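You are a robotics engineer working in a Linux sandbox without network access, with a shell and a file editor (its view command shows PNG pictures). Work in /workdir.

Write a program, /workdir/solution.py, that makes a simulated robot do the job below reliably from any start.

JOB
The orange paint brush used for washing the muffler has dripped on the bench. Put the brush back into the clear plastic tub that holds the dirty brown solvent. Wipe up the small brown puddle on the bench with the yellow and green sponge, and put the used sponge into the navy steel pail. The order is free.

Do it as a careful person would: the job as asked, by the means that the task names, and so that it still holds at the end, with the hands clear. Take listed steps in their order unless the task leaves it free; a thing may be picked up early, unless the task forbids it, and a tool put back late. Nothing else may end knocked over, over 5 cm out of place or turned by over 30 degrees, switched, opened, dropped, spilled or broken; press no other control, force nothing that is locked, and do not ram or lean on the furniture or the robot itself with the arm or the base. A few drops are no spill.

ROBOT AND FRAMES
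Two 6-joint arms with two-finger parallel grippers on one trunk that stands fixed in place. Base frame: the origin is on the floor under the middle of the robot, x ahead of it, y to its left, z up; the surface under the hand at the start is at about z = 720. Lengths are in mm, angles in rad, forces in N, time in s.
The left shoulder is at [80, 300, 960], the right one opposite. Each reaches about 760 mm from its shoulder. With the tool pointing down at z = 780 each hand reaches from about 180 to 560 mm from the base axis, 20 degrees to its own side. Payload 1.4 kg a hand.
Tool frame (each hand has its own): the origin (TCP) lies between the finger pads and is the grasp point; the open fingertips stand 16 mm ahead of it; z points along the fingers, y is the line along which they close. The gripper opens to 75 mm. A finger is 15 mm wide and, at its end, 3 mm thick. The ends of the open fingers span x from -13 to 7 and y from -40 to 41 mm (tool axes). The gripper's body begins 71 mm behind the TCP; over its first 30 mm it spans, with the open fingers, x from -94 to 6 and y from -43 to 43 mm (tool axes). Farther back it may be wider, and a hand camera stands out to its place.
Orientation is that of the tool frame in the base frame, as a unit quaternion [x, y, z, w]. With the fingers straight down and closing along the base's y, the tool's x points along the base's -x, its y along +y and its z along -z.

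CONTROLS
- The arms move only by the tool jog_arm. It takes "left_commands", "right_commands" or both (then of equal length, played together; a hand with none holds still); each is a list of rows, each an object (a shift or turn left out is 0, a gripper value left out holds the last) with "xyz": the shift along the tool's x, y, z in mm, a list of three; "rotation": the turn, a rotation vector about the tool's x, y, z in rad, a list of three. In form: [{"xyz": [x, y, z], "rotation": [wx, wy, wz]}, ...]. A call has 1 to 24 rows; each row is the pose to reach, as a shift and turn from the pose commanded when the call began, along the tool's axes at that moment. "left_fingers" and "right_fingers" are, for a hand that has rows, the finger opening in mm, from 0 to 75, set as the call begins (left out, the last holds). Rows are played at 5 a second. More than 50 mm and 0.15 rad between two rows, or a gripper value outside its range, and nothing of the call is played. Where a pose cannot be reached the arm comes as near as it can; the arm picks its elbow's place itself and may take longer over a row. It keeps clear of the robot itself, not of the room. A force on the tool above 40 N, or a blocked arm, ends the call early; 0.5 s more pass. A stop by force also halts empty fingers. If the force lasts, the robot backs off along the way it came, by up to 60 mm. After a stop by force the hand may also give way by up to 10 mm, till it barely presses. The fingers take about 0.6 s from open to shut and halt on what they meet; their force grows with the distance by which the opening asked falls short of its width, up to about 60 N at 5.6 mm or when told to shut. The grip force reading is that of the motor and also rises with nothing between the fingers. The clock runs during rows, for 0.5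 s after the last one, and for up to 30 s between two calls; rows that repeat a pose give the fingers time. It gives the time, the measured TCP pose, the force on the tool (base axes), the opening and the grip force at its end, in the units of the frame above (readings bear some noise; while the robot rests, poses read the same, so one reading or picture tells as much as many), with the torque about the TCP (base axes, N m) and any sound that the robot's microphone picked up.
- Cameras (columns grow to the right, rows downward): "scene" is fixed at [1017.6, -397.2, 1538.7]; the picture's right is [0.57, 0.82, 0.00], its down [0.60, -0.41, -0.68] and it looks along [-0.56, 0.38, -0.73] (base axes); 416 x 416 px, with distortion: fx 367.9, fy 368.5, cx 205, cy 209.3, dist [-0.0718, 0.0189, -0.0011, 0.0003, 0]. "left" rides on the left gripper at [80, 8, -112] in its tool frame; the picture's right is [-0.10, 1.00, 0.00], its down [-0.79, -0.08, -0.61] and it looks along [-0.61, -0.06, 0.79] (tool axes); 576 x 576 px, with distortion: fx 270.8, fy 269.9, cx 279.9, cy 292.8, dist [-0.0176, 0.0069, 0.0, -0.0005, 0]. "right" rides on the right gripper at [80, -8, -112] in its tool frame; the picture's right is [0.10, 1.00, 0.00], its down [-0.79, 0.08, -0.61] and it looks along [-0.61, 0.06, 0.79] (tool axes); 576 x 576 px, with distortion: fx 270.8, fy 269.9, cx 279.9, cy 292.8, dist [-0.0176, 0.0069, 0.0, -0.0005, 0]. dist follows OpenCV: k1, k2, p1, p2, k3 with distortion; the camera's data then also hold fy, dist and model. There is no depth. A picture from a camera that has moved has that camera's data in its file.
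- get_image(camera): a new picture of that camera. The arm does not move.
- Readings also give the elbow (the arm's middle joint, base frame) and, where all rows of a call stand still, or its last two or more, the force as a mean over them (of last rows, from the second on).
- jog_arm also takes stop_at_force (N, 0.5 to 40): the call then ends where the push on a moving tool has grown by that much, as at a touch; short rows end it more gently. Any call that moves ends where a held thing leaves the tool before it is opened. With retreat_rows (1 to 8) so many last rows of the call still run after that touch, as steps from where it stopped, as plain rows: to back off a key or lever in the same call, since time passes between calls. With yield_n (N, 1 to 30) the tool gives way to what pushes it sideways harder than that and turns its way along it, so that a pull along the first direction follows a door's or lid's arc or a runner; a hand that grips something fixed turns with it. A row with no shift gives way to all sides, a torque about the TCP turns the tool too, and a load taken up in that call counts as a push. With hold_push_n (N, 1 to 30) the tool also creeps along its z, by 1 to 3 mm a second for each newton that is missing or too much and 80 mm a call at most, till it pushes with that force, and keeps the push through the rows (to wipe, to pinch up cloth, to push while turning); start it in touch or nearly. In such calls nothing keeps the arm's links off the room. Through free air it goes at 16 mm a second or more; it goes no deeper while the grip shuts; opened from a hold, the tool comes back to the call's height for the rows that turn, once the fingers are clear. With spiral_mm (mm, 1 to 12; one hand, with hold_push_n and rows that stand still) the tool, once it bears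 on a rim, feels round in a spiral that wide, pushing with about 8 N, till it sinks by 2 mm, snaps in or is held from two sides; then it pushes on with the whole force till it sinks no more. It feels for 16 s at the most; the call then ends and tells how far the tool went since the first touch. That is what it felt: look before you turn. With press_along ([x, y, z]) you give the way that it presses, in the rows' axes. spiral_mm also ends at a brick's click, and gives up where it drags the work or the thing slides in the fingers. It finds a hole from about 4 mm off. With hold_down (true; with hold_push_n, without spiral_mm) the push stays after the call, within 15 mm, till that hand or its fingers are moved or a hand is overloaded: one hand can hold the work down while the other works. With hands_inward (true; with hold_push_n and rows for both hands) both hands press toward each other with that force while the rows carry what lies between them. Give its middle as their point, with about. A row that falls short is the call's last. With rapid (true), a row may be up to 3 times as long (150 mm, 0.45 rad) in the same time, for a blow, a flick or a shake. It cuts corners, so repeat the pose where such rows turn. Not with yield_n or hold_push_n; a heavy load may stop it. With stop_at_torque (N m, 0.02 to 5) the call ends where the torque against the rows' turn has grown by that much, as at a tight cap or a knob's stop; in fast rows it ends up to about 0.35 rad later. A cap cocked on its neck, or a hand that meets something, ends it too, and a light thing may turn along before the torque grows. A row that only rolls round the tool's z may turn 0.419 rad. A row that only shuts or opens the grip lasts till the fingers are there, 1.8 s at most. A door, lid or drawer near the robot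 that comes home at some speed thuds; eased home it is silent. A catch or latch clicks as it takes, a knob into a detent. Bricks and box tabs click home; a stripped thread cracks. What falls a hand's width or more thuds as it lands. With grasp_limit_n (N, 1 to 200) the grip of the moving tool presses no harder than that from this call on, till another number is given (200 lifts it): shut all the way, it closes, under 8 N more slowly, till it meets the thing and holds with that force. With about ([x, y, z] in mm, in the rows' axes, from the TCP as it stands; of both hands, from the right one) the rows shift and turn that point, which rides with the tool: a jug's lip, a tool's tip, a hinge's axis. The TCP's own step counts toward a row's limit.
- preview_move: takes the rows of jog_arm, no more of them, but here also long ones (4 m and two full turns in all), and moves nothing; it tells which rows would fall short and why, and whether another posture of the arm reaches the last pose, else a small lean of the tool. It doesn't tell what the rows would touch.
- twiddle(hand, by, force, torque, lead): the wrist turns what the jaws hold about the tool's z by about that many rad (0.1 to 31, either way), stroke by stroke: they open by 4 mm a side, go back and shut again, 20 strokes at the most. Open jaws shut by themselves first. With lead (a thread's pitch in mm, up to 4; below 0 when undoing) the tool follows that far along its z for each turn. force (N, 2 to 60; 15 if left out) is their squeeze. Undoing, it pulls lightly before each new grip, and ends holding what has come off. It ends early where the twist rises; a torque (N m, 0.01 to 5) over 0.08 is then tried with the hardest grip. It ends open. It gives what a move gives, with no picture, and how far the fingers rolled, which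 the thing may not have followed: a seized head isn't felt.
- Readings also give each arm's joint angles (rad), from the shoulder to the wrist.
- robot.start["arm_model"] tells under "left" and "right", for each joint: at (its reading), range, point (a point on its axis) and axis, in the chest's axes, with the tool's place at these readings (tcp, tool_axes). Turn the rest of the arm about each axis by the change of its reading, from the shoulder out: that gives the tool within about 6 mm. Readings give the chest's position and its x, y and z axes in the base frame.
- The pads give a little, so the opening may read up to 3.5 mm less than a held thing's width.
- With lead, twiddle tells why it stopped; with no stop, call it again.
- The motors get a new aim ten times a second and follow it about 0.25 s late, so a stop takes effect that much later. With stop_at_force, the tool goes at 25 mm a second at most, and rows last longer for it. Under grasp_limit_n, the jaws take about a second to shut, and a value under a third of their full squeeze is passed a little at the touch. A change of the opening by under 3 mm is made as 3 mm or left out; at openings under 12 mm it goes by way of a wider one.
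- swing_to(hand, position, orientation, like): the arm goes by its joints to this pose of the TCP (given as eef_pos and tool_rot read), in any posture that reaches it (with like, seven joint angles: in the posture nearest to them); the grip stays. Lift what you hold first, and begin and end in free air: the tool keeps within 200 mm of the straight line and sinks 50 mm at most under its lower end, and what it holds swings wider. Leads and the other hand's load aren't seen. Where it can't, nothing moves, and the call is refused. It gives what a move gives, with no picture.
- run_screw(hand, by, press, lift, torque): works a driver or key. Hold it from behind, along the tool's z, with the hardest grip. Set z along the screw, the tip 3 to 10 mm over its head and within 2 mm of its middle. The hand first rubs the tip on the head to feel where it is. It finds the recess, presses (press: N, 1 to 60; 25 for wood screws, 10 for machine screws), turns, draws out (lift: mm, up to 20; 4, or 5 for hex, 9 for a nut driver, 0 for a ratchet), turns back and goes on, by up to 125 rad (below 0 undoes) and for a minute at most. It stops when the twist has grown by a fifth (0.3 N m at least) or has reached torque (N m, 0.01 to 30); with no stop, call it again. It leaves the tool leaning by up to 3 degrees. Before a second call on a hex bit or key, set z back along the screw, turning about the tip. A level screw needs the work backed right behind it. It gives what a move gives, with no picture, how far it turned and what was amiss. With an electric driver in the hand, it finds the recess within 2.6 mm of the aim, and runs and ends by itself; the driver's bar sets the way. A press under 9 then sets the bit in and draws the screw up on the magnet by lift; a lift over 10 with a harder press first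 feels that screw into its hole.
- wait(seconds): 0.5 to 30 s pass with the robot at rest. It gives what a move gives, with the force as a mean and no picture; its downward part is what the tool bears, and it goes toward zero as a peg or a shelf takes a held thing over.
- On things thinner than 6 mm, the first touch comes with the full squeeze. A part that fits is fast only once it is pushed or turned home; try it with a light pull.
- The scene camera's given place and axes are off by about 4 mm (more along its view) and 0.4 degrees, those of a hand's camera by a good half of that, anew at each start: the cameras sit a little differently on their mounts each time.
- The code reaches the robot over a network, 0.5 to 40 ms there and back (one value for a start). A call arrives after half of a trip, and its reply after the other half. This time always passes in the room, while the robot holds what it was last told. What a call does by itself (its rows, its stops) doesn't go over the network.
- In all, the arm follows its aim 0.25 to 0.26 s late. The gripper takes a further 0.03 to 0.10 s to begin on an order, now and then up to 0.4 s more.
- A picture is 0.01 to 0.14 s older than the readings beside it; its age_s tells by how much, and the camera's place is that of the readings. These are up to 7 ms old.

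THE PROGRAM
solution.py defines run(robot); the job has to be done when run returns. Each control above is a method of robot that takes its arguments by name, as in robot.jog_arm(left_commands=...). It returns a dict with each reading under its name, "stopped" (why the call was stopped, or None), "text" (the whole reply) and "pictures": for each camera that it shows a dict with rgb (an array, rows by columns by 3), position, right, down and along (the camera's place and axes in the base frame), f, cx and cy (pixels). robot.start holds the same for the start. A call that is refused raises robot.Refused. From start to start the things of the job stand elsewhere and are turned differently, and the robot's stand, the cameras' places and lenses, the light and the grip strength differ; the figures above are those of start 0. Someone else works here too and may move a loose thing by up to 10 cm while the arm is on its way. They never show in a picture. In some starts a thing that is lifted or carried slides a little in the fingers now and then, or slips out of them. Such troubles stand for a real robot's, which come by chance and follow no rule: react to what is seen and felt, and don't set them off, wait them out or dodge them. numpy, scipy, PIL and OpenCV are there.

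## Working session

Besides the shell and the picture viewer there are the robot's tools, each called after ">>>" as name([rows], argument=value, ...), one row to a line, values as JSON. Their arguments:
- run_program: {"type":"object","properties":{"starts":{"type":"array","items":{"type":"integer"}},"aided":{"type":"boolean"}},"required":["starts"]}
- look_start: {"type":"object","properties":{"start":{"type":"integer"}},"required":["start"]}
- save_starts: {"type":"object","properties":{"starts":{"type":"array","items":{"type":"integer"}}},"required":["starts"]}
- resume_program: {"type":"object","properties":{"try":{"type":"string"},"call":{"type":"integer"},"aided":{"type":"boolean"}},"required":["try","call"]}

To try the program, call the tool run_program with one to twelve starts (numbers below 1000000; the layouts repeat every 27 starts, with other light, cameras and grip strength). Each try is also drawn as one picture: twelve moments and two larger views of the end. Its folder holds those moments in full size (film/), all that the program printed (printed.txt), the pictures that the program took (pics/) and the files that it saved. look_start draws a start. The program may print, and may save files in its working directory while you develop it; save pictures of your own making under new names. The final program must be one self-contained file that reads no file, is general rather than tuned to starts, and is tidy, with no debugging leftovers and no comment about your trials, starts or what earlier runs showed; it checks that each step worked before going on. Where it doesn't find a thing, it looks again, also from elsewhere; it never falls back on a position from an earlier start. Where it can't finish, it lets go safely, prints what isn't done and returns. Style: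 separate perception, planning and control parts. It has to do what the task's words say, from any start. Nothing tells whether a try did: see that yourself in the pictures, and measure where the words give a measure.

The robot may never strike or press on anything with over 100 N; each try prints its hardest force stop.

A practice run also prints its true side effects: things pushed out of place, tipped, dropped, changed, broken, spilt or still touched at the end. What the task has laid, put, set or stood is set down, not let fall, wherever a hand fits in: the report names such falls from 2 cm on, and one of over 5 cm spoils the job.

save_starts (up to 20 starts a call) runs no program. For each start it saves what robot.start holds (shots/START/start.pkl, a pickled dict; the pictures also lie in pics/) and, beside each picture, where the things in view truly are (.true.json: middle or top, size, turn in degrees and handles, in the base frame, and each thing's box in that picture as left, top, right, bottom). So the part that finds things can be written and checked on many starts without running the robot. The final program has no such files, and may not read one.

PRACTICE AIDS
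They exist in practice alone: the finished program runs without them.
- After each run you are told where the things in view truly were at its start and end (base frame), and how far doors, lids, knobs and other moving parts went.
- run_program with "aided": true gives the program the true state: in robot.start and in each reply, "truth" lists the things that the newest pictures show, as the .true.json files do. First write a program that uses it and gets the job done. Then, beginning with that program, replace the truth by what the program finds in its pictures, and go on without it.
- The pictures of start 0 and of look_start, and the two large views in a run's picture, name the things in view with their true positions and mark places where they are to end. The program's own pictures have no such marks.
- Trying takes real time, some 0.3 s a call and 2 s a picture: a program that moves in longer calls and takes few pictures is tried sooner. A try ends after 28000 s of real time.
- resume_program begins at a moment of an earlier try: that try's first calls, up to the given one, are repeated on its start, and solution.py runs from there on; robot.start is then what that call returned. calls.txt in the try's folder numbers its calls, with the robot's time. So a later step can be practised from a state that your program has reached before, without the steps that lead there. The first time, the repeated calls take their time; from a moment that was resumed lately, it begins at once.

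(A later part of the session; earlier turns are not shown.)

```bash
cd /workdir; cat src/e_tasks.py
```

```text
# ======================================================================================
# Planning: grasps, places to lay things, wiping strokes and moves of the pail
# ======================================================================================

PAD = np.array([-3.0, 0.0, FINGERTIP])
STRAIGHT_DOWN = 32.0
BRUSH_NECK = -11.0
OPENING = {"brush": 50.0, "sponge": FULL_OPENING}
TUB_OPENING, HOOK_OPENING, DRAG_OPENING = 42.0, 30.0, 24.0
GENTLE_FALL, MOST_FALL = 18.0, 42.0
HARD_GRASP = 6.0
LEAST_SPARE, FAIR_SPARE, EASY_SPARE = 7.0, 15.0, 20.0


class Scene:
    """What is known of the bench. Things that are away are held or put away; lost ones must be found anew."""

    def __init__(self):
        self.things, self.puddle, self.bench, self.pail_home = {}, None, None, None
        self.away, self.lost = set(), set(MODELS)

    def note(self, found):
        """Takes a sighting in, unless a better one is at hand. Returns whether it is believed."""
        name = found.model.name
        if name in self.lost:
            self.things[name] = found
            if found.firm:
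                self.lost.discard(name)
            return True
        last = self.things[name]
        agrees = found.model is last.model and found.apart(last) < 12.0 + 2 * found.error
        if found.error < max(last.error + 1.0, 3.5) if agrees else found.firm:
            self.things[name] = found
        return agrees or found.firm

    def imagine(self, model, frame):
        """The scene as it would be with one thing elsewhere."""
        other = copy.copy(self)
        other.things = {**self.things, model.name: Sighting(model, frame)}
        return other

    def obstacles(self, without=None, hollow=None):
        shapes = [CHEST]
        for name, thing in self.things.items():
            if name == without:
                continue
            if name == "pail":
                shapes.append(Drum(thing.frame, hollow == name))
            elif name == "tub":
                shapes.append(Basin(thing.frame) if hollow == name else
                              Block(shifted(thing.frame, UP * TUB_SIZE[2] / 2), TUB_SIZE + (4.0, 4.0, 0.0)))
            else:
                shapes.append(Block(thing.frame, thing.size))
        return shapes


def first(candidates):
    return next(iter(candidates), None)


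def cost_of(move):
    return math.inf if move is None else move.cost


def heading(yaw):
    return np.array([math.cos(yaw), math.sin(yaw), 0.0])


def leaning_out(hand, point, lean, roll=0.0):
    """Tool axes that lean away from the hand's shoulder."""
    return turn("z", bearing(hand, point)) @ turn("y", -lean) @ downward(roll)


def tips_at(point, axes):
    """The tool pose with the middle of the fingertips at a point."""
    return pose(np.asarray(point, float) - axes @ PAD, axes)


def held_as(thing, tool):
    """The thing in the tool's axes, once the fingers have centred it."""
    frame = inverse(tool) @ thing.frame
    across = np.array([0.0, math.copysign(1.0, frame[1, 1]), 0.0])
    along = frame[:3, 0] * (1, 0, 1) / math.hypot(frame[0, 0], frame[2, 0])
    axes = np.column_stack([along, across, np.cross(along, across)])
    return Sighting(thing.model, pose(frame[:3, 3] * (1, 0, 1), axes))


def parking_pose(hand):
    return pose((320.0, 340.0 * SIDE[hand], 925.0), downward(0.0, 0.15))


def survey_poses(hand):
    side = SIDE[hand]
    for x, y, z, yaw, lean in ((400, 190, 930, -1.0, 0.1), (440, 60, 950, 0.5, 0.25), (380, 60, 930, -0.3, 0.1),
                               (330, 330, 930, 0.4, 0.3), (500, 260, 940, 0.0, 0.6), (300, 90, 920, -1.2, 0.0)):
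        place = (x, y * side, z)
        tool = pose(place, downward(yaw * side, lean))
        if reach(hand, tool) is None:
            tool = pose(place, leaning_out(hand, place, max(lean, 0.25), yaw * side - bearing(hand, place)))
        yield tool


def overlook(shape, point, scene, roll=0.0, distance=270.0):
    """A pose from which the hand's camera has a free view of a point."""
    for lean, extra in itertools.product(np.radians(range(0, 61, 10)), (0.0, 40.0, 80.0)):
        axes = leaning_out(shape.hand, point, lean, roll)
        sight = axes @ ((-0.05, 0.0, 1.0) if len(shape.load) else (-0.24, 0.0, 0.97))
        tool = pose(point - sight * (distance + extra) - axes @ (80.0, 0.0, -112.0), axes)
        if shape.room(tool, scene.obstacles() + [Floor()]) > 30.0:
            return tool
    return None


def hover(shape, tool, height, obstacles):
    """A pose that high over another, drawn back toward the shoulder as far as reach and room require."""
    back = -heading(bearing(shape.hand, tool[:3, 3]))
    poses = (shifted(tool, UP * height * share + back * way) for share in (1.0, 0.7) for way in (0, 15, 30, 50, 75))
    return first(above for above in poses if shape.room(above, obstacles, spare=4.0) > 8.0)


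def can_set_down(shape, tool, obstacles, margin, height=STRAIGHT_DOWN, spare=FAIR_SPARE):
    """Whether the hand can come straight down to a pose, with so much of the arm's length to spare."""
    return all(shape.room(shifted(tool, UP * rise), obstacles, spare - less) > margin
               for rise, less in ((0.0, 0.0), (height, 4.0), (height / 2, 4.0)))


class Move:
    """A hand's pose at work, reached straight down from rise above it, and the path that it follows from there."""

    def __init__(self, hand, tool, opening, rise=STRAIGHT_DOWN, path=(), cost=0.0, held=None):
        self.hand, self.tool, self.opening, self.rise = hand, tool, opening, rise
        self.path, self.cost, self.held = list(path), cost, held

    def carried(self, motion):
        """The same move on a thing that has made this motion."""
        other = copy.copy(self)
        other.tool, other.path = motion @ self.tool, [motion @ tool for tool in self.path]
        return other


def strain(hand, tool):
    """The cost of a pose close to the straight arm, which neither holds its place nor feels forces well."""
    return max(solve_joints(hand, tool)[1] + EASY_SPARE, 0.0) / 5.0


def grasps(hand, thing, scene, offsets, depth, leans, flips=(0.0, math.pi)):
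    """Feasible grasps, the easiest first. offsets maps places along the thing, seen from the camera, to costs."""
    options = []
    for flip, lean, side in itertools.product(flips, leans, (0, -6, 6, -12, 12)):
        axes = downward(flip, math.radians(lean), math.radians(side))
        for offset, cost in offsets(flip).items():
            tool = thing.frame @ tips_at((offset, 0.0, thing.size[2] / 2 - depth + abs(side) * 0.3), axes)
            options.append((cost + abs(lean - leans[0]) / 10 + abs(side) / 3 + strain(hand, tool), tool))
    opening = OPENING[thing.model.name]
    shape = HandShape(hand, opening)
    obstacles = scene.obstacles(thing.model.name, hollow="tub" if thing.model.name == "brush" else None)
    for cost, tool in sorted(options, key=lambda option: option[0]):
        if can_set_down(shape, tool, obstacles, 6.0, spare=LEAST_SPARE):
            yield Move(hand, tool, opening, cost=cost, held=held_as(thing, tool))


def brush_grasps(hand, brush, scene, flips=(0.0, math.pi)):
    return grasps(hand, brush, scene, lambda flip: {BRUSH_NECK - 3.0 * math.cos(flip): 0.0, 35.0: 3.0, -45.0: 5.0},
                  BRUSH_SIZE[2] - 1.0, [0, *range(-20, 0, 5), *range(5, 55, 5)], flips)


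def wiping_grasps(hand, sponge, scene):
    end = sponge.size[0] / 2 - 21.0
    return grasps(hand, sponge, scene, lambda flip: {0.0: 0.0, -end / 2: 1.2, end / 2: 1.2, -end: 3.0, end: 3.0},
                  21.0, [0, *range(-20, 0, 5), *range(5, 50, 5)])


def sponge_hardness(sponge, scene):
    """The cost of the easiest grasp of the sponge by either hand."""
    return min(cost_of(first(wiping_grasps(hand, sponge, scene))) for hand in HANDS)


def pail_grasps(hand, sponge, scene):
    """Shallow grasps that leave the sponge under the gripper's body, so that it reaches far into the pail."""
    end = sponge.size[0] / 2 - 22.0

    def offsets(flip):
        return {-end * math.cos(flip): 0.0, -end * math.cos(flip) / 2: 0.7, 0.0: 2.0}

    return grasps(hand, sponge, scene, offsets, 17.0, [0, -10, -5, 5, 10, 15, 20, 25, 30])


def plan_tub(hand, held, scene):
    """The move that leans the brush in the tub, bristles in the solvent and handle on the rim."""
    shape, tub, rise = HandShape(hand, TUB_OPENING), scene.things["tub"], TUB_SIZE[2] + 20.0
    obstacles = scene.obstacles("brush", hollow="tub")
    for askew, roll in itertools.product(np.radians([0, -10, 10, -18, 18]), (0, -10, 10, -20, 20)):
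        tip = np.array([64.0 - 12.0 * abs(askew), 62.0 * math.tan(askew), 4.0 + abs(roll) * 0.2])
        slope = math.atan2(TUB_SIZE[2] - tip[2], (tip[0] + TUB_SIZE[0] / 2 - 4.0) / math.cos(askew))
        axes = turn("z", askew) @ turn("y", slope) @ turn("x", math.radians(roll))
        brush = pose(tip - axes @ (BRUSH_SIZE * (0.5, 0.0, -0.5)), axes)
        tools = [tub.frame @ pose(axes=turn("z", end)) @ brush @ inverse(held.frame) for end in (0.0, math.pi)]
        for tool in sorted(tools, key=lambda tool: abs(solve_joints(hand, tool)[0][5])):
            if can_set_down(shape, tool, obstacles, 6.0, rise):
                return Move(hand, tool, TUB_OPENING, rise)
    return None


def brush_for_tub(hand, brush, scene):
    """A grasp from which the brush can go into the tub, if possible also when it comes to sit tilted in the fingers."""
    def serves(grasp, tolerance):
        frames = (pose(axes=turn("y", tilt)) @ grasp.held.frame for tilt in (tolerance, -tolerance))
        return all(plan_tub(hand, Sighting(brush.model, frame), scene) for frame in frames)

    options = list(itertools.takewhile(lambda grasp: grasp.cost <= 4.0, brush_grasps(hand, brush, scene, flips=(0.0,))))
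    return first(grasp for tolerance in (0.16, 0.08, 0.0) for grasp in options if serves(grasp, tolerance))


def brush_grasp(hand, scene):
    """A grasp by which that hand can put the brush into the tub, or else the easiest of either hand."""
    brush = scene.things["brush"]
    easiest = (first(brush_grasps(each, brush, scene)) for each in HANDS)
    return brush_for_tub(hand, brush, scene) or min(easiest, key=cost_of)


def resting_places(model, scene, others=()):
    """Free places between the hands, the handiest first."""
    outline = box_balls(-model.size / 2, model.size / 2, 30.0)
    outline = outline[outline[:, 2] < -1.0]
    obstacles = scene.obstacles(model.name) + list(others)
    puddle = np.zeros((0, 2)) if scene.puddle is None else scene.puddle[::7]
    places = []
    for x, y, yaw in itertools.product(range(300, 541, 20), range(-120, 121, 30), range(0, 360, 15)):
        frame = flat_pose(x, y, math.radians(yaw), model.rest)
        balls = moved(frame, outline)
        edge, room = scene.bench.margin(balls).min(), clearance(balls, obstacles)
        if edge < 8.0 or room < 15.0:
            continue
        wet = np.min(rectangle_distance((puddle - (x, y)) @ frame[:2, :2], model.size[:2] / 2), initial=99.0)
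        far = max(np.linalg.norm(arm_base(hand)[:2] - (x, y)) for hand in HANDS)
        places.append((max(far, 450.0) + 2 * max(45.0 - edge, 0) + max(70.0 - room, 0) + 400.0 * (wet < 6.0)
                       + max(25.0 - wet, 0), frame))
    return [frame for _, frame in sorted(places, key=lambda place: place[0])]


def plan_resting(hand, held, scene, serves, others=()):
    """The tool pose that lays a held thing where serves(frame) holds, or None."""
    shape = HandShape(hand, OPENING[held.model.name], held)
    obstacles = scene.obstacles(held.model.name)
    within_reach = (frame for frame in resting_places(held.model, scene, others)
                    if can_set_down(shape, frame @ inverse(held.frame), obstacles, 12.0))
    frame = first(frame for frame in itertools.islice(within_reach, 150) if serves(frame))
    return None if frame is None else frame @ inverse(held.frame)


def drag_move(hand, sponge, way, obstacles):
    """Both fingertips on the sponge's top, so far back that friction on the bench does not tip it over."""
    shape, along = HandShape(hand, DRAG_OPENING), way / np.linalg.norm(way)
    top = sponge.place + UP * sponge.size[2] / 2

    def inside(points):
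        return -rectangle_distance(apply(inverse(sponge.frame), points)[:, :2], sponge.size[:2] / 2).max()

    def pressing(point, turned, lean):
        axes = downward(bearing(hand, top) + math.radians(turned), math.radians(lean))
        return pose(point - axes @ (-11.0, 0.0, FINGERTIP), axes)

    def free(tool):
        return can_set_down(shape, shifted(tool, -UP * 6.0), obstacles, 6.0)

    for lean, back, turned in itertools.product(range(10, 70, 5), (20.0, 14.0, 26.0), (0, 10, -10, 20, -20)):
        start = pressing(top - along * back, turned, lean)
        tips = apply(start, [(-11.0, side * (DRAG_OPENING / 2 + 2.0), FINGERTIP) for side in (1, -1)])
        if inside(tips) < 6.0 or inside([top + along * (1.3 * sponge.size[2] - back)]) < 4.0 or not free(start):
            continue
        for last_lean in (*range(10, lean, 5), lean):
            end = pressing(top - along * back + way, turned, last_lean)
            if all(free(between(start, end, share)) for share in (1.0, 0.7, 0.35)):
                return Move(hand, start, DRAG_OPENING, path=[end])
    return None


def plan_drag(sponge, scene):
    """The move that slides the sponge to where it is easier to grasp, even if it ends a little off that place."""
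    outline = box_balls(-sponge.size / 2, sponge.size / 2, 20.0)
    obstacles = scene.obstacles("sponge")
    snug = min(14.0, clearance(moved(sponge.frame, outline), obstacles) - 2.0)
    options = []
    for hand, swerve, length in itertools.product(HANDS, np.radians(range(-180, 180, 15)), (35, 50, 65, 85, 110)):
        way = -length * heading(bearing(hand, sponge.place) + swerve)
        path = [moved(shifted(sponge.frame, way * share), outline) for share in (0.3, 0.65, 1.0)]
        if min(clearance(balls, obstacles) for balls in path) > snug and scene.bench.margin(path[-1]).min() > 15.0:
            far = np.linalg.norm((sponge.place + way - arm_base(hand))[:2])
            options.append((swerve ** 2 + (far + length) / 100, hand, way))
    best, least = None, math.inf
    for cost, hand, way in sorted(options, key=lambda option: option[0]):
        for yaw in np.arange(4) * math.pi / 2:
            if cost < least:
                end = Sighting(sponge.model, shifted(sponge.frame, way + 14.0 * heading(yaw_of(sponge.frame) + yaw)))
                cost += min(sponge_hardness(end, scene), 14.0) / 4
        move = drag_move(hand, sponge, way, obstacles) if cost < least else None
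        if move is not None:
            best, least = move, cost
    return best


class WipingPlan:
    """Strokes that lead a held sponge over as much of the puddle as there is room for."""

    LANES, SPOTS = np.arange(-72.0, 73.0, 6.0), np.arange(-80.0, 81.0, 8.0)
    MARGIN, SOFTNESS, SPARE, SHORTEST = 11.0, 7.0, 10.0, 5

    def __init__(self, hand, held, scene, puddle):
        self.hand, self.held, self.middle = hand, held, puddle.mean(axis=0)
        self.shape, self.obstacles = HandShape(hand, 45.0, held), scene.obstacles("sponge", hollow="tub")
        self.shape.load[:, 3] = -self.SOFTNESS
        self.rooms, self.strokes = {}, []
        left = puddle - self.middle
        while len(left) > 0 and len(self.strokes) < 5:
            stroke, worth = self._best_stroke(left)
            if stroke is None:
                break
            self.strokes.append(stroke)
            left = left[worth == 0]
        self.left, self.share = left + self.middle, 1.0 - len(left) / len(puddle)

    def is_free(self, stroke, scene):
        obstacles = scene.obstacles("sponge", hollow="tub")
        return all(self.shape.room(between(stroke.tool, stroke.path[0], share), obstacles, 0.0) > 3.0
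                   for share in (0.0, 0.5, 1.0))

    def _tool(self, yaw, lane, spot):
        return flat_pose(*self.middle, yaw, self.held.model.rest) @ pose((lane, spot, 0.0)) @ inverse(self.held.frame)

    def _room(self, *place):
        if place not in self.rooms:
            self.rooms[place] = self.shape.room(self._tool(*place), self.obstacles, self.SPARE)
        return self.rooms[place]

    def _worth(self, points, lane, low, high):
        """How surely a stroke wipes each point: not at all close to the sponge's edge, fully well inside it."""
        depth = -rectangle_distance(points - (lane, (low + high) / 2), (self.held.size[0] / 2, (high - low) / 2 + 22.0))
        return np.where(depth > 7.0, np.minimum(0.5 + depth / 50.0, 1.0), 0.0)

    def _best_stroke(self, points):
        options = []
        for yaw in np.radians(range(0, 360, 15)):
            local = points @ turn("z", yaw)[:2, :2]
            centre, half = (local[:, 1].max() + local[:, 1].min()) / 2, max(np.ptp(local[:, 1]) / 2, 36.0)
            spots = self.SPOTS[np.abs(self.SPOTS - centre) <= half + 16.0]
            twisted = 0.02 * abs(solve_joints(self.hand, self._tool(yaw, 0.0, 0.0))[0][5])
            for lane in self.LANES:
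                hope = self._worth(local, lane, -200.0, 200.0).mean() * (1.0 - twisted)
                options.append((hope, twisted, yaw, lane, spots, local, centre, half))
        best, best_worth, most = None, None, 0.02
        for hope, twisted, yaw, lane, spots, local, centre, half in sorted(options, key=lambda option: -option[0]):
            if hope <= most + 0.01:
                break
            runs = itertools.groupby(spots, lambda spot: self._room(yaw, lane, spot) > self.MARGIN)
            run = max((list(run) for free, run in runs if free), key=len, default=[])
            while len(run) > 9 and max(centre - run[0], run[-1] - centre) > half:
                run.pop(0 if centre - run[0] > run[-1] - centre else -1)
            if len(run) >= self.SHORTEST:
                worth = self._worth(local, lane, run[0], run[-1])
                merit = worth.mean() * (1.0 - twisted) * min(1.0, 0.8 + len(run) / 45)
                stroke = self._stroke(yaw, lane, (run[0], run[-1])) if merit > most else None
                if stroke is not None:
                    best, best_worth, most = stroke, worth, merit
        return best, best_worth

    def _stroke(self, yaw, lane, ends):
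        """The stroke from its roomier end; where that is tight, the hand comes down from above the tub's rim."""
        start, end = sorted(ends, key=lambda spot: -self._room(yaw, lane, spot))
        tool = self._tool(yaw, lane, start)
        rise = STRAIGHT_DOWN if self._room(yaw, lane, start) > 24.0 else TUB_SIZE[2] + 14.0
        if not can_set_down(self.shape, tool, self.obstacles, self.MARGIN - 3.0, rise, self.SPARE):
            return None
        return Move(self.hand, tool, None, rise, [self._tool(yaw, lane, end)])


def sponge_for_wiping(sponge, scene, puddle):
    """The grasp of either hand that best joins ease with a free run over the puddle, or None."""
    best, least, tried = None, math.inf, set()
    for grasp in heapq.merge(*(wiping_grasps(hand, sponge, scene) for hand in HANDS), key=cost_of):
        if best is not None and grasp.cost > min(least - 0.5, HARD_GRASP + 1.0):
            break
        frame = grasp.held.frame
        kind = grasp.hand, round(frame[0, 3] / 15.0), round(frame[2, 0] / frame[0, 0] / 0.17)
        if kind not in tried:
            tried.add(kind)
            cost = grasp.cost + 60.0 * (1.0 - WipingPlan(grasp.hand, grasp.held, scene, puddle).share)
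            if cost < least:
                best, least = grasp, cost
    return best


def plan_lowering(hand, held, scene):
    """The move down into the pail; its cost is how far the sponge is then from lying on the pail's floor."""
    pail = scene.things["pail"]
    wall, shape = Drum(pail.frame, hollow=True), HandShape(hand, FULL_OPENING, held)
    obstacles = scene.obstacles("sponge", hollow="pail")
    options = []
    for roll, lean, tip, back in itertools.product(range(-100, 101, 20), range(-5, 26, 5), (0, -8), range(20, 51, 5)):
        axes = leaning_out(hand, pail.place, math.radians(lean), math.radians(roll)) @ turn("y", -math.radians(tip))
        tool = pose(pail.place + UP * 400.0 - axes @ (-back, 0.0, -60.0), axes)
        load = moved(tool, shape.load)
        if np.linalg.norm(load[:, :2] - pail.place[:2], axis=1).max() > PAIL_RADIUS - 11.0:
            continue
        to_rim = wall.headroom(moved(tool, np.vstack([shape.fingers, shape.body])), 6.0)
        bottom = shifted(tool, -UP * min(to_rim, load[:, 2].min() - BENCH - PAIL_FLOOR))
        fall = (bottom @ held.frame)[2, 3] - held.model.rest - PAIL_FLOOR
        if fall < MOST_FALL and reach(hand, bottom) is not None:
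            options.append((fall + abs(roll) / 60 + abs(tip) / 4, fall, bottom))
    axis = np.cross(heading(bearing(hand, pail.place)), UP)
    for _, fall, bottom in sorted(options, key=lambda option: option[0])[:60]:
        rise = BENCH + PAIL_HEIGHT + 22.0 - shape.tips(bottom)[:, 2].min()
        pivot = apply(bottom, (-20.0, 0.0, -10.0))
        for extra in (0.0, 0.12, 0.24, 0.36, 0.5):
            way = [pose(pivot + UP * rise * share) @ twist(np.r_[0, 0, 0, axis * extra * max(share - 0.3, 0) / 0.7])
                   @ shifted(bottom, -pivot) for share in np.linspace(1, 0, 9)]
            if all(reach(hand, tool, spare=5.0) is not None for tool in way) and all(
                    clearance(shape.whole(solve_joints(hand, tool)[0]), obstacles) > 4.5 for tool in way):
                return Move(hand, way[0], FULL_OPENING, 0.0, way[1:], fall)
    return None


def sponge_for_pail(hand, sponge, scene, most_fall):
    """A grasp from which the sponge can be lowered that near to the pail's floor."""
    options = itertools.islice(pail_grasps(hand, sponge, scene), 4)
    return first(grasp for grasp in options if cost_of(plan_lowering(hand, grasp.held, scene)) <= most_fall)


def plan_pail_move(hand, scene, goal):
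    """The move that pushes the pail to a place farther out, or draws it by its rim to a nearer one."""
    pail = scene.things["pail"]
    way = (goal - pail.place) * LEVEL
    pushing = way @ heading(bearing(hand, pail.place)) > 0
    facing = way / np.linalg.norm(way) * (1 if pushing else -1)
    opening, slack = (FULL_OPENING, 16.0) if pushing else (HOOK_OPENING, 10.0)
    shape = HandShape(hand, opening)
    wall, obstacles = Drum(pail.frame, hollow=True), scene.obstacles("pail")
    heights = (75.0, 100.0) if pushing else (PAIL_HEIGHT - 28.0, PAIL_HEIGHT - 16.0)
    leans = range(50, 76, 5) if pushing else range(25, 81, 5)
    for spare, height, lean in itertools.product((FAIR_SPARE, LEAST_SPARE), heights, leans):
        axes = downward(math.atan2(facing[1], facing[0]), math.radians(lean))
        tool = tips_at(pail.place + UP * height - facing * (PAIL_RADIUS + 25.0 if pushing else 0.0), axes)
        nudge = way / np.linalg.norm(way)
        touch = first(shifted(tool, nudge * gone) for gone in range(100)
                      if clearance(moved(shifted(tool, nudge * gone), shape.fingers), [wall]) < 0.5)
        start, end = shifted(touch, -nudge * slack), shifted(touch, way + nudge * RIM_OVERHANG * pushing)
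        rise = STRAIGHT_DOWN if pushing else PAIL_HEIGHT - height + 20.0
        if can_set_down(shape, start, obstacles + [wall], 2.0, rise, spare) and all(
                can_set_down(shape, between(start, end, share), obstacles, 10.0, rise, spare) for share in (0.5, 1.0)):
            return Move(hand, start, opening, rise, [end])
    return None


def pail_places(hand, scene):
    """Places nearer to the hand's shoulder to which the pail can be drawn."""
    pail, base = scene.things["pail"], arm_base(hand)
    obstacles = scene.obstacles("pail")
    ring = np.column_stack([Pail.RING * PAIL_RADIUS + UP * 15.0, np.zeros(len(Pail.RING))])
    snug = min(20.0, clearance(moved(pail.frame, ring), obstacles) - 2.0)
    for swerve, distance in itertools.product((0, -5, -10, -16, 5), (490.0, 470.0, 510.0, 450.0)):
        place = base + distance * heading(bearing(hand, pail.place) + SIDE[hand] * -math.radians(swerve))
        place[2] = BENCH
        path = [moved(pose(pail.place + (place - pail.place) * share), ring) for share in (0.25, 0.5, 0.75, 1.0)]
        if (np.linalg.norm(place - pail.place) > 15.0 and scene.bench.margin(path[-1]).min() > 15.0
                and min(clearance(balls, obstacles) for balls in path) > snug
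                and plan_pail_move(hand, scene, place) is not None):
            yield place
```

```bash
cd /workdir; cat src/f_control.py src/g_skills.py
```

```text
# ======================================================================================
# Control: the arms and the cameras
# ======================================================================================

class Setback(Exception):
    """A step has not worked out. The job then looks again and makes a new plan."""


class Impasse(Exception):
    """A step cannot be done, and trying again would not help."""


def read_tool(reading, hand):
    return pose(reading[hand + "_eef_pos"], Rotation.from_quat(reading[hand + "_tool_rot"]).as_matrix())


class Arm:
    """One arm. It is given true poses and turns them into the rows that its motors need."""

    MOST_ROWS = 24
    EMPTY_WIDTH = 6.0

    def __init__(self, robot, hand, calibration):
        self.robot, self.hand, self.calibration = robot, hand, calibration
        self.reading = robot.start
        self.command = read_tool(self.reading, hand)
        self.opening, self.held = FULL_OPENING, None

    @property
    def pose(self):
        return self.calibration.true_pose(self.hand, read_tool(self.reading, self.hand))

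    @property
    def aim(self):
        return self.calibration.true_pose(self.hand, self.command)

    @property
    def joints(self):
        return solve_joints(self.hand, self.aim)[0]

    @property
    def width(self):
        return float(self.reading[self.hand + "_width"])

    @property
    def shape(self):
        return HandShape(self.hand, max(self.width, self.opening), self.held)

    @property
    def load(self):
        """The held thing in the base frame."""
        return Sighting(self.held.model, self.pose @ self.held.frame)

    @property
    def balls(self):
        return self.shape.whole(solve_joints(self.hand, self.pose)[0])

    def play(self, poses, **options):
        """Goes through closely spaced poses."""
        goals = [self.calibration.read_pose(self.hand, tool) for tool in poses]
        for start in range(0, len(goals), self.MOST_ROWS):
            part = goals[start:start + self.MOST_ROWS]
            steps = [difference(self.command, goal) for goal in part]
            rows = [{"xyz": step[:3].tolist(), "rotation": step[3:].tolist()} for step in steps]
            self.reading = self.robot.jog_arm(**{self.hand + "_commands": rows}, **options)
            stopped = self.reading["stopped"]
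            self.command = read_tool(self.reading, self.hand) if stopped else part[-1]
            if stopped or self.held is not None and self.width < self.EMPTY_WIDTH:
                raise Setback(f"the {self.hand} arm stopped: {stopped or 'its fingers are empty'}")

    def slide(self, *goals, step=16.0):
        """Goes in straight lines through the goals."""
        poses, last = [], self.aim
        for goal in goals:
            way = difference(last, goal)
            count = int(max(np.linalg.norm(way[:3]) / step, np.linalg.norm(way[3:]) / (step * 0.004))) + 1
            poses += [between(last, goal, share) for share in np.linspace(0, 1, count + 1)[1:]]
            last = goal
        self.play(poses + [last])

    def nudge(self, shift, step=16.0):
        self.slide(shifted(self.aim, shift), step=step)

    def swing(self, waypoints):
        """Goes through joint waypoints, more gently with a load."""
        step = 32.0 if self.held is None else 22.0
        chain = [self.joints] + list(waypoints)
        fine = [tool_pose(self.hand, joints) for a, b in zip(chain, chain[1:]) for joints in joint_steps(a, b, 0.006)]
        poses = [self.aim]
        for tool, following in zip(fine, fine[1:]):
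            way = difference(poses[-1], following)
            if np.linalg.norm(way[:3]) > step or np.linalg.norm(way[3:]) > step * 0.004:
                poses.append(tool)
        self.play(poses[1:] + [fine[-1]] * 2)

    def miss(self, goal):
        return goal[:3, 3] - self.pose[:3, 3]

    def follow(self, goal, press=0.0):
        """Goes on to a goal, aiming beyond it by as much as the soft joints are trailing."""
        self.slide(shifted(goal, np.clip(self.miss(self.aim), -8.0, 8.0) - UP * press), step=8.0)

    def haul(self, goal, tolerance, step=10.0):
        """Goes level to a goal against friction, and makes up for what that has held the hand back."""
        way = self.miss(goal) * LEVEL
        self.slide(shifted(goal, UP * (self.aim[2, 3] - goal[2, 3])), step=step)
        short = self.miss(goal) @ way / np.linalg.norm(way)
        if short > 65.0:
            raise Setback(f"something holds the {self.hand} hand back")
        if short > tolerance:
            self.nudge(way * short / np.linalg.norm(way), step)

    def ease(self, goal):
        """Takes the aim level back to a goal after a haul, so that the hand does not spring on when it is lifted."""
        self.nudge((goal[:3, 3] - self.aim[:3, 3]) * LEVEL, step=8.0)

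    def fingers(self, opening, force=200.0):
        self.opening = float(opening)
        self.play([self.aim] * 3, grasp_limit_n=force, **{self.hand + "_fingers": self.opening})

    def open_to(self, opening):
        self.held = None
        if opening != self.opening:
            self.fingers(opening)

    @contextlib.contextmanager
    def lowered(self, goal, press=0.0):
        """Comes straight down to a goal, aiming press beyond it, and goes straight up again whatever happens."""
        top = self.aim[2, 3]
        try:
            self.follow(shifted(goal, UP * 15.0))
            self.follow(goal, press)
            if self.miss(goal)[2] < -12.0:
                raise Setback(f"the {self.hand} hand has met something on its way down")
            yield
        finally:
            self.nudge(UP * (top + SAG - self.aim[2, 3]), step=10.0)


class Lookout:
    """Takes pictures, places them by the calibration and keeps the scene up to date with them."""

    RECENT = 9

    def __init__(self, robot, calibration, arms, scene):
        self.robot, self.calibration, self.arms, self.scene = robot, calibration, arms, scene
        self.views = []
        for camera in ("scene",) + HANDS:
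            self._place(View(camera, robot.start["pictures"][camera]), True)
        for view in self.views:
            self._study(view)

    def look(self, camera):
        view = View(camera, self.robot.get_image(camera=camera)["pictures"][camera])
        self._place(view, camera in HANDS)
        self._study(view)
        return view

    def sights(self, name, hand):
        """Whether a thing now shows to that hand's camera or, if that has a poor view, to the fixed one."""
        found = self.look(hand).found.get(name)
        if found is not None and found.error < 5.0:
            return True
        return name in self.look("scene").found or found is not None

    def drift(self, hand):
        """The level shift from where a hand's last picture puts it to where its motors do."""
        view = [view for view in self.views if view.camera == hand][-1]
        return np.clip((self.arms[hand].pose - self._tool_of(view))[:3, 3], -10.0, 10.0) * LEVEL

    def review(self):
        """Goes over all pictures again with what the calibration has learned since."""
        self.scene.lost.update(MODELS)
        for view in self.views:
            self._study(view)

    def _tool_of(self, view):
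        return view.pose @ inverse(self.calibration.camera_mount(view.camera))

    def _place(self, view, calibrate):
        if view.camera in HANDS:
            tool = view.given @ inverse(self.calibration.mounts[view.camera])
            view.joints = solve_joints(view.camera, tool)[0]
            hide_own_hand(view, tool, self.arms[view.camera].width)
        view.pose = self.calibration.predict(view)
        for hand, arm in self.arms.items():
            if hand != view.camera:
                view.hide_balls(arm.balls)
        if calibrate:
            self.calibration.add(view)
            self.calibration.solve()
        self.views.append(view)
        for old in self.views[:-self.RECENT]:
            old.colours, old.masks = None, {}

    def _study(self, view):
        arm = self.arms.get(view.camera)
        if arm is not None and arm.held is not None:
            self._study_load(view, arm)
        view.found = {}
        things = self.scene.things
        for name in (name for name in MODELS if name not in self.scene.away):
            last, pail = things.get(name), things.get("pail") if name != "pail" else None
            found = find_on_bench(name, view, last, pail) if last is None or last.on_bench else None
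            if found is None and last is not None and arm is not None:
                found = find_near(view, last, ON_BENCH, pail)
            if found is not None and self.scene.note(found):
                view.found[name] = found

    def _study_load(self, view, arm):
        """Sees how the held thing sits in the fingers, then leaves its part of the picture aside."""
        tool = self._tool_of(view)
        load = Sighting(arm.held.model, tool @ arm.held.frame)
        if load.model.name == "brush":
            found = find_near(view, load, IN_HAND)
            if found is not None and found.apart(load) > 10.0:
                load, arm.held = found, Sighting(found.model, inverse(tool) @ found.frame)
        view.hide(load.corners, grow=8)


# ======================================================================================
# Control: skills made of looks and motions
# ======================================================================================

GRIP_FORCE = {"brush": 30.0, "sponge": 10.0}
TOUCHING, WIPING, DRAGGING = 4.0, 12.0, 24.0
SHEDDING = 20.0


class Worker:
    """The robot's skills. The soft arms press by aiming beyond what they touch."""

    def __init__(self, robot):
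        start = robot.start
        self.calibration = Calibration(
            {hand: inverse(read_tool(start, hand)) @ View(hand, start["pictures"][hand]).given for hand in HANDS})
        self.arms = {hand: Arm(robot, hand, self.calibration) for hand in HANDS}
        self.scene = Scene()
        self.lookout = Lookout(robot, self.calibration, self.arms, self.scene)

    def holder(self, name):
        return first(arm for arm in self.arms.values() if arm.held is not None and arm.held.model.name == name)

    def travel(self, arm, goal):
        """Goes to a pose in free air, with an eye on the pail where the way leads close by it."""
        other = self.arms[opposite(arm.hand)]
        route = plan_route(arm.shape, arm.joints, solve_joints(arm.hand, goal)[0],
                           self.scene.obstacles() + [Floor(), Cluster(other.balls)])
        if route is None:
            raise Setback("there is no free way")
        pail = self.scene.things.get("pail")
        for count, stage in enumerate(split_route(arm.shape, arm.joints, route, pail)):
            if count > 0:
                self.lookout.look("scene")
                if self.scene.things["pail"].apart(pail) > 20.0:
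                    raise Setback("the pail has moved")
            arm.swing(stage)
        if np.linalg.norm(arm.miss(goal)) > 35.0:
            arm.command = read_tool(arm.reading, arm.hand)
            raise Setback(f"the {arm.hand} arm has fallen short")

    def rise(self, arm):
        above = hover(arm.shape, arm.aim, 45.0, self.scene.obstacles())
        if above is not None:
            arm.slide(above)

    def park(self, hand):
        arm, goal = self.arms[hand], parking_pose(hand)
        if np.linalg.norm(arm.miss(goal)) > 30.0:
            self.travel(arm, goal)

    def use(self, hand):
        """The arm of that hand, once the other one is out of its way."""
        self.park(opposite(hand))
        return self.arms[hand]

    def view_from(self, hand, tool):
        self.travel(self.use(hand), tool)
        return self.lookout.look(hand)

    def views_of(self, hand, point, rolls=(0.0,)):
        """Pictures of a point, one for each roll of the hand for which there is room."""
        for roll in rolls:
            tool = overlook(self.arms[hand].shape, point, self.scene, roll)
            if tool is not None:
                yield self.view_from(hand, tool)

    def search(self, name):
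        """Makes sure of where a thing is: looks from the fixed camera, over its likely places and all about."""
        things = self.scene.things

        def views():
            last = things.get(name)
            yield self.lookout.look("scene")
            for thing in filter(None, dict.fromkeys((things.get(name), last))):
                yield from self.views_of(nearer_hand(thing.place), thing.place, (0.0, 0.8, -0.8))
            for hand in HANDS:
                for tool in survey_poses(hand):
                    yield self.view_from(hand, tool)

        if name not in self.scene.lost:
            return things[name]
        seen = []
        for view in views():
            seen = [view] + seen[:2] if view.camera in HANDS else seen
            if name in self.scene.lost and name in OPENING and len(seen) == 3:
                found = find_anyhow(name, seen)
                if found is not None:
                    self.scene.note(found)
            if name not in self.scene.lost:
                return things[name]
        raise Impasse(f"the {name} is nowhere to be seen")

    def close_in(self, name, plan):
        """Brings a hand over a thing in steps, till it is seen where the plan has it. Returns the arm and the move.

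        Where the thing does not show, the hand steps back to look; if it has not moved, the hand was hiding it.
        """
        move, thing, hidden = None, self.search(name), False
        for step in range(8):
            move = move or plan()
            if move is None:
                raise Setback(f"there is no way to work on the {name}")
            arm = self.use(move.hand)
            held, low = arm.held, shifted(move.tool, UP * move.rise)
            if held is None:
                arm.open_to(move.opening)
            high, way = hover(arm.shape, low, 50.0, self.scene.obstacles()), difference(arm.aim, low)
            close = high is None or step > 0 and np.linalg.norm(way[:3]) < 110.0 and np.linalg.norm(way[3:]) < 0.4
            self.travel(arm, low if close else high)
            if not self.lookout.sights(name, move.hand) and close and not hidden:
                self.scene.lost.add(name)
                close, hidden = False, self.search(name).apart(thing) < 15.0
            seen = self.scene.things[name]
            changed = seen.model is not thing.model or seen.apart(thing) > 7.0 or arm.held is not held
            move, thing = None if changed else move.carried(thing.motion_to(seen)), seen
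            if close and not changed:
                drift = pose(self.lookout.drift(arm.hand))
                seen.frame = drift @ seen.frame
                return arm, move.carried(drift)
        raise Setback(f"the {name} does not stay in place")

    def take(self, name, plan):
        arm, grasp = self.close_in(name, plan)
        breadth = grasp.held.size[1]
        with arm.lowered(grasp.tool, TOUCHING if name == "brush" else 0.0):
            arm.fingers(0.0, GRIP_FORCE[name])
            if not 0.42 * breadth < arm.width < breadth + 5.0:
                arm.open_to(grasp.opening)
                self.scene.lost.add(name)
                raise Setback(f"the fingers have missed the {name}")
            arm.held = held_as(self.scene.things.pop(name), arm.pose)
            self.scene.away.add(name)
        self.lookout.look(arm.hand)
        return arm

    def expect(self, thing):
        """Notes that a thing which was away should now lie about there on the bench."""
        model = thing.model
        self.scene.things[model.name] = Sighting(model, flat_pose(*thing.place[:2], yaw_of(thing.frame), model.rest))
        self.scene.away.discard(model.name)
        self.scene.lost.add(model.name)

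    def recover(self, arm):
        """Takes note if the held thing has left the fingers, and lifts a hand that has stopped close to the bench."""
        if arm.held is not None:
            name, load = arm.held.model.name, arm.load
            with contextlib.suppress(Setback):
                arm.fingers(0.0, GRIP_FORCE[name])
            if arm.width < Arm.EMPTY_WIDTH:
                arm.open_to(OPENING[name])
                self.expect(load)
        if clearance(arm.shape.tips(arm.pose), [Floor()]) < 2 * SAG:
            self.rise(arm)

    @staticmethod
    def let_go(arm):
        """Opens the fingers. A sponge may cling to one of them, so they are shut just above it, which sheds it."""
        name, bottom = arm.held.model.name, arm.aim
        rise = BENCH + PAIL_FLOOR + arm.held.size[2] + 8.0 + SAG - apply(bottom, PAD)[2]
        for _ in range(3 if name == "sponge" else 0):
            arm.open_to(OPENING[name])
            arm.nudge(UP * max(rise, 0.0), step=10.0)
            arm.fingers(SHEDDING, GRIP_FORCE[name])
            if arm.width < SHEDDING + 5.0:
                break
            arm.slide(bottom)
        arm.open_to(OPENING[name])

    def lay(self, arm, tool):
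        """Sets the held thing down on the bench."""
        name, low = arm.held.model.name, shifted(tool, UP * STRAIGHT_DOWN)
        self.use(arm.hand)
        self.travel(arm, low)
        self.lookout.look(arm.hand)
        if not can_set_down(arm.shape, tool, self.scene.obstacles(), 4.0):
            raise Setback(f"the place for the {name} is no longer free")
        with arm.lowered(tool, TOUCHING):
            self.expect(arm.load)
            self.let_go(arm)
        self.rise(arm)
        self.lookout.look(arm.hand)

    def drag_sponge(self):
        arm, move = self.close_in("sponge", lambda: plan_drag(self.scene.things["sponge"], self.scene))
        sponge = self.scene.things["sponge"]
        with arm.lowered(move.tool, DRAGGING):
            self.expect(Sighting(sponge.model, shifted(sponge.frame, move.path[0][:3, 3] - move.tool[:3, 3])))
            arm.haul(move.path[0], 8.0)
            arm.ease(move.path[0])
        self.rise(arm)
        self.lookout.look(arm.hand)

    def wipe(self, arm, plan):
        """Rubs the held sponge to and fro along each stroke."""
        self.use(arm.hand)
        for stroke in plan.strokes:
            self.travel(arm, shifted(stroke.tool, UP * stroke.rise))
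            self.lookout.look(arm.hand)
            if not plan.is_free(stroke, self.scene):
                raise Setback("the way over the puddle is no longer free")
            with arm.lowered(stroke.tool, WIPING):
                origin = arm.aim
                for goal in (stroke.path[0], stroke.tool):
                    arm.haul(goal, 6.0, step=12.0)
                arm.slide(origin)

    def lean_brush(self, arm):
        """Leans the held brush in the tub."""
        _, move = self.close_in("tub", lambda: plan_tub(arm.hand, arm.held, self.scene))
        with arm.lowered(move.tool, TOUCHING / 2):
            self.scene.things["brush"] = arm.load
            arm.open_to(min(move.opening, arm.width + 20.0))

    def move_pail(self, goal):
        """Slides the pail to a place, and notes where it stood before the robot first touched it."""
        hand, pail = nearer_hand(goal), self.search("pail")

        def plan():
            if self.scene.things["pail"].apart(pail) > 25.0:
                raise Setback("the pail has moved")
            return plan_pail_move(hand, self.scene, goal)

        arm, move = self.close_in("pail", plan)
        if self.scene.pail_home is None:
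            self.scene.pail_home = self.scene.things["pail"].place
        way = move.path[0][:3, 3] - move.tool[:3, 3]
        with arm.lowered(move.tool):
            self.expect(Sighting(MODELS["pail"][0], pose(goal)))
            arm.haul(move.path[0], 5.0, step=8.0)
            arm.ease(shifted(move.path[0], -way * 14.0 / np.linalg.norm(way)))
        self.rise(arm)
        self.lookout.look(hand)

    def lower_sponge(self, arm):
        """Lowers the held sponge to the pail's floor, lets go and comes out by the same way."""
        _, move = self.close_in("pail", lambda: plan_lowering(arm.hand, arm.held, self.scene))
        gone = [arm.aim]
        try:
            for tool in move.path[:1] + move.path[1::2]:
                arm.follow(tool)
                if arm.miss(tool)[2] < -20.0:
                    raise Setback("the hand has met something on its way into the pail")
                gone.append(arm.aim)
            self.let_go(arm)
        finally:
            arm.slide(*[tool for tool in gone[::-1] if tool[2, 3] > arm.aim[2, 3]], step=10.0)
            self.rise(arm)
```

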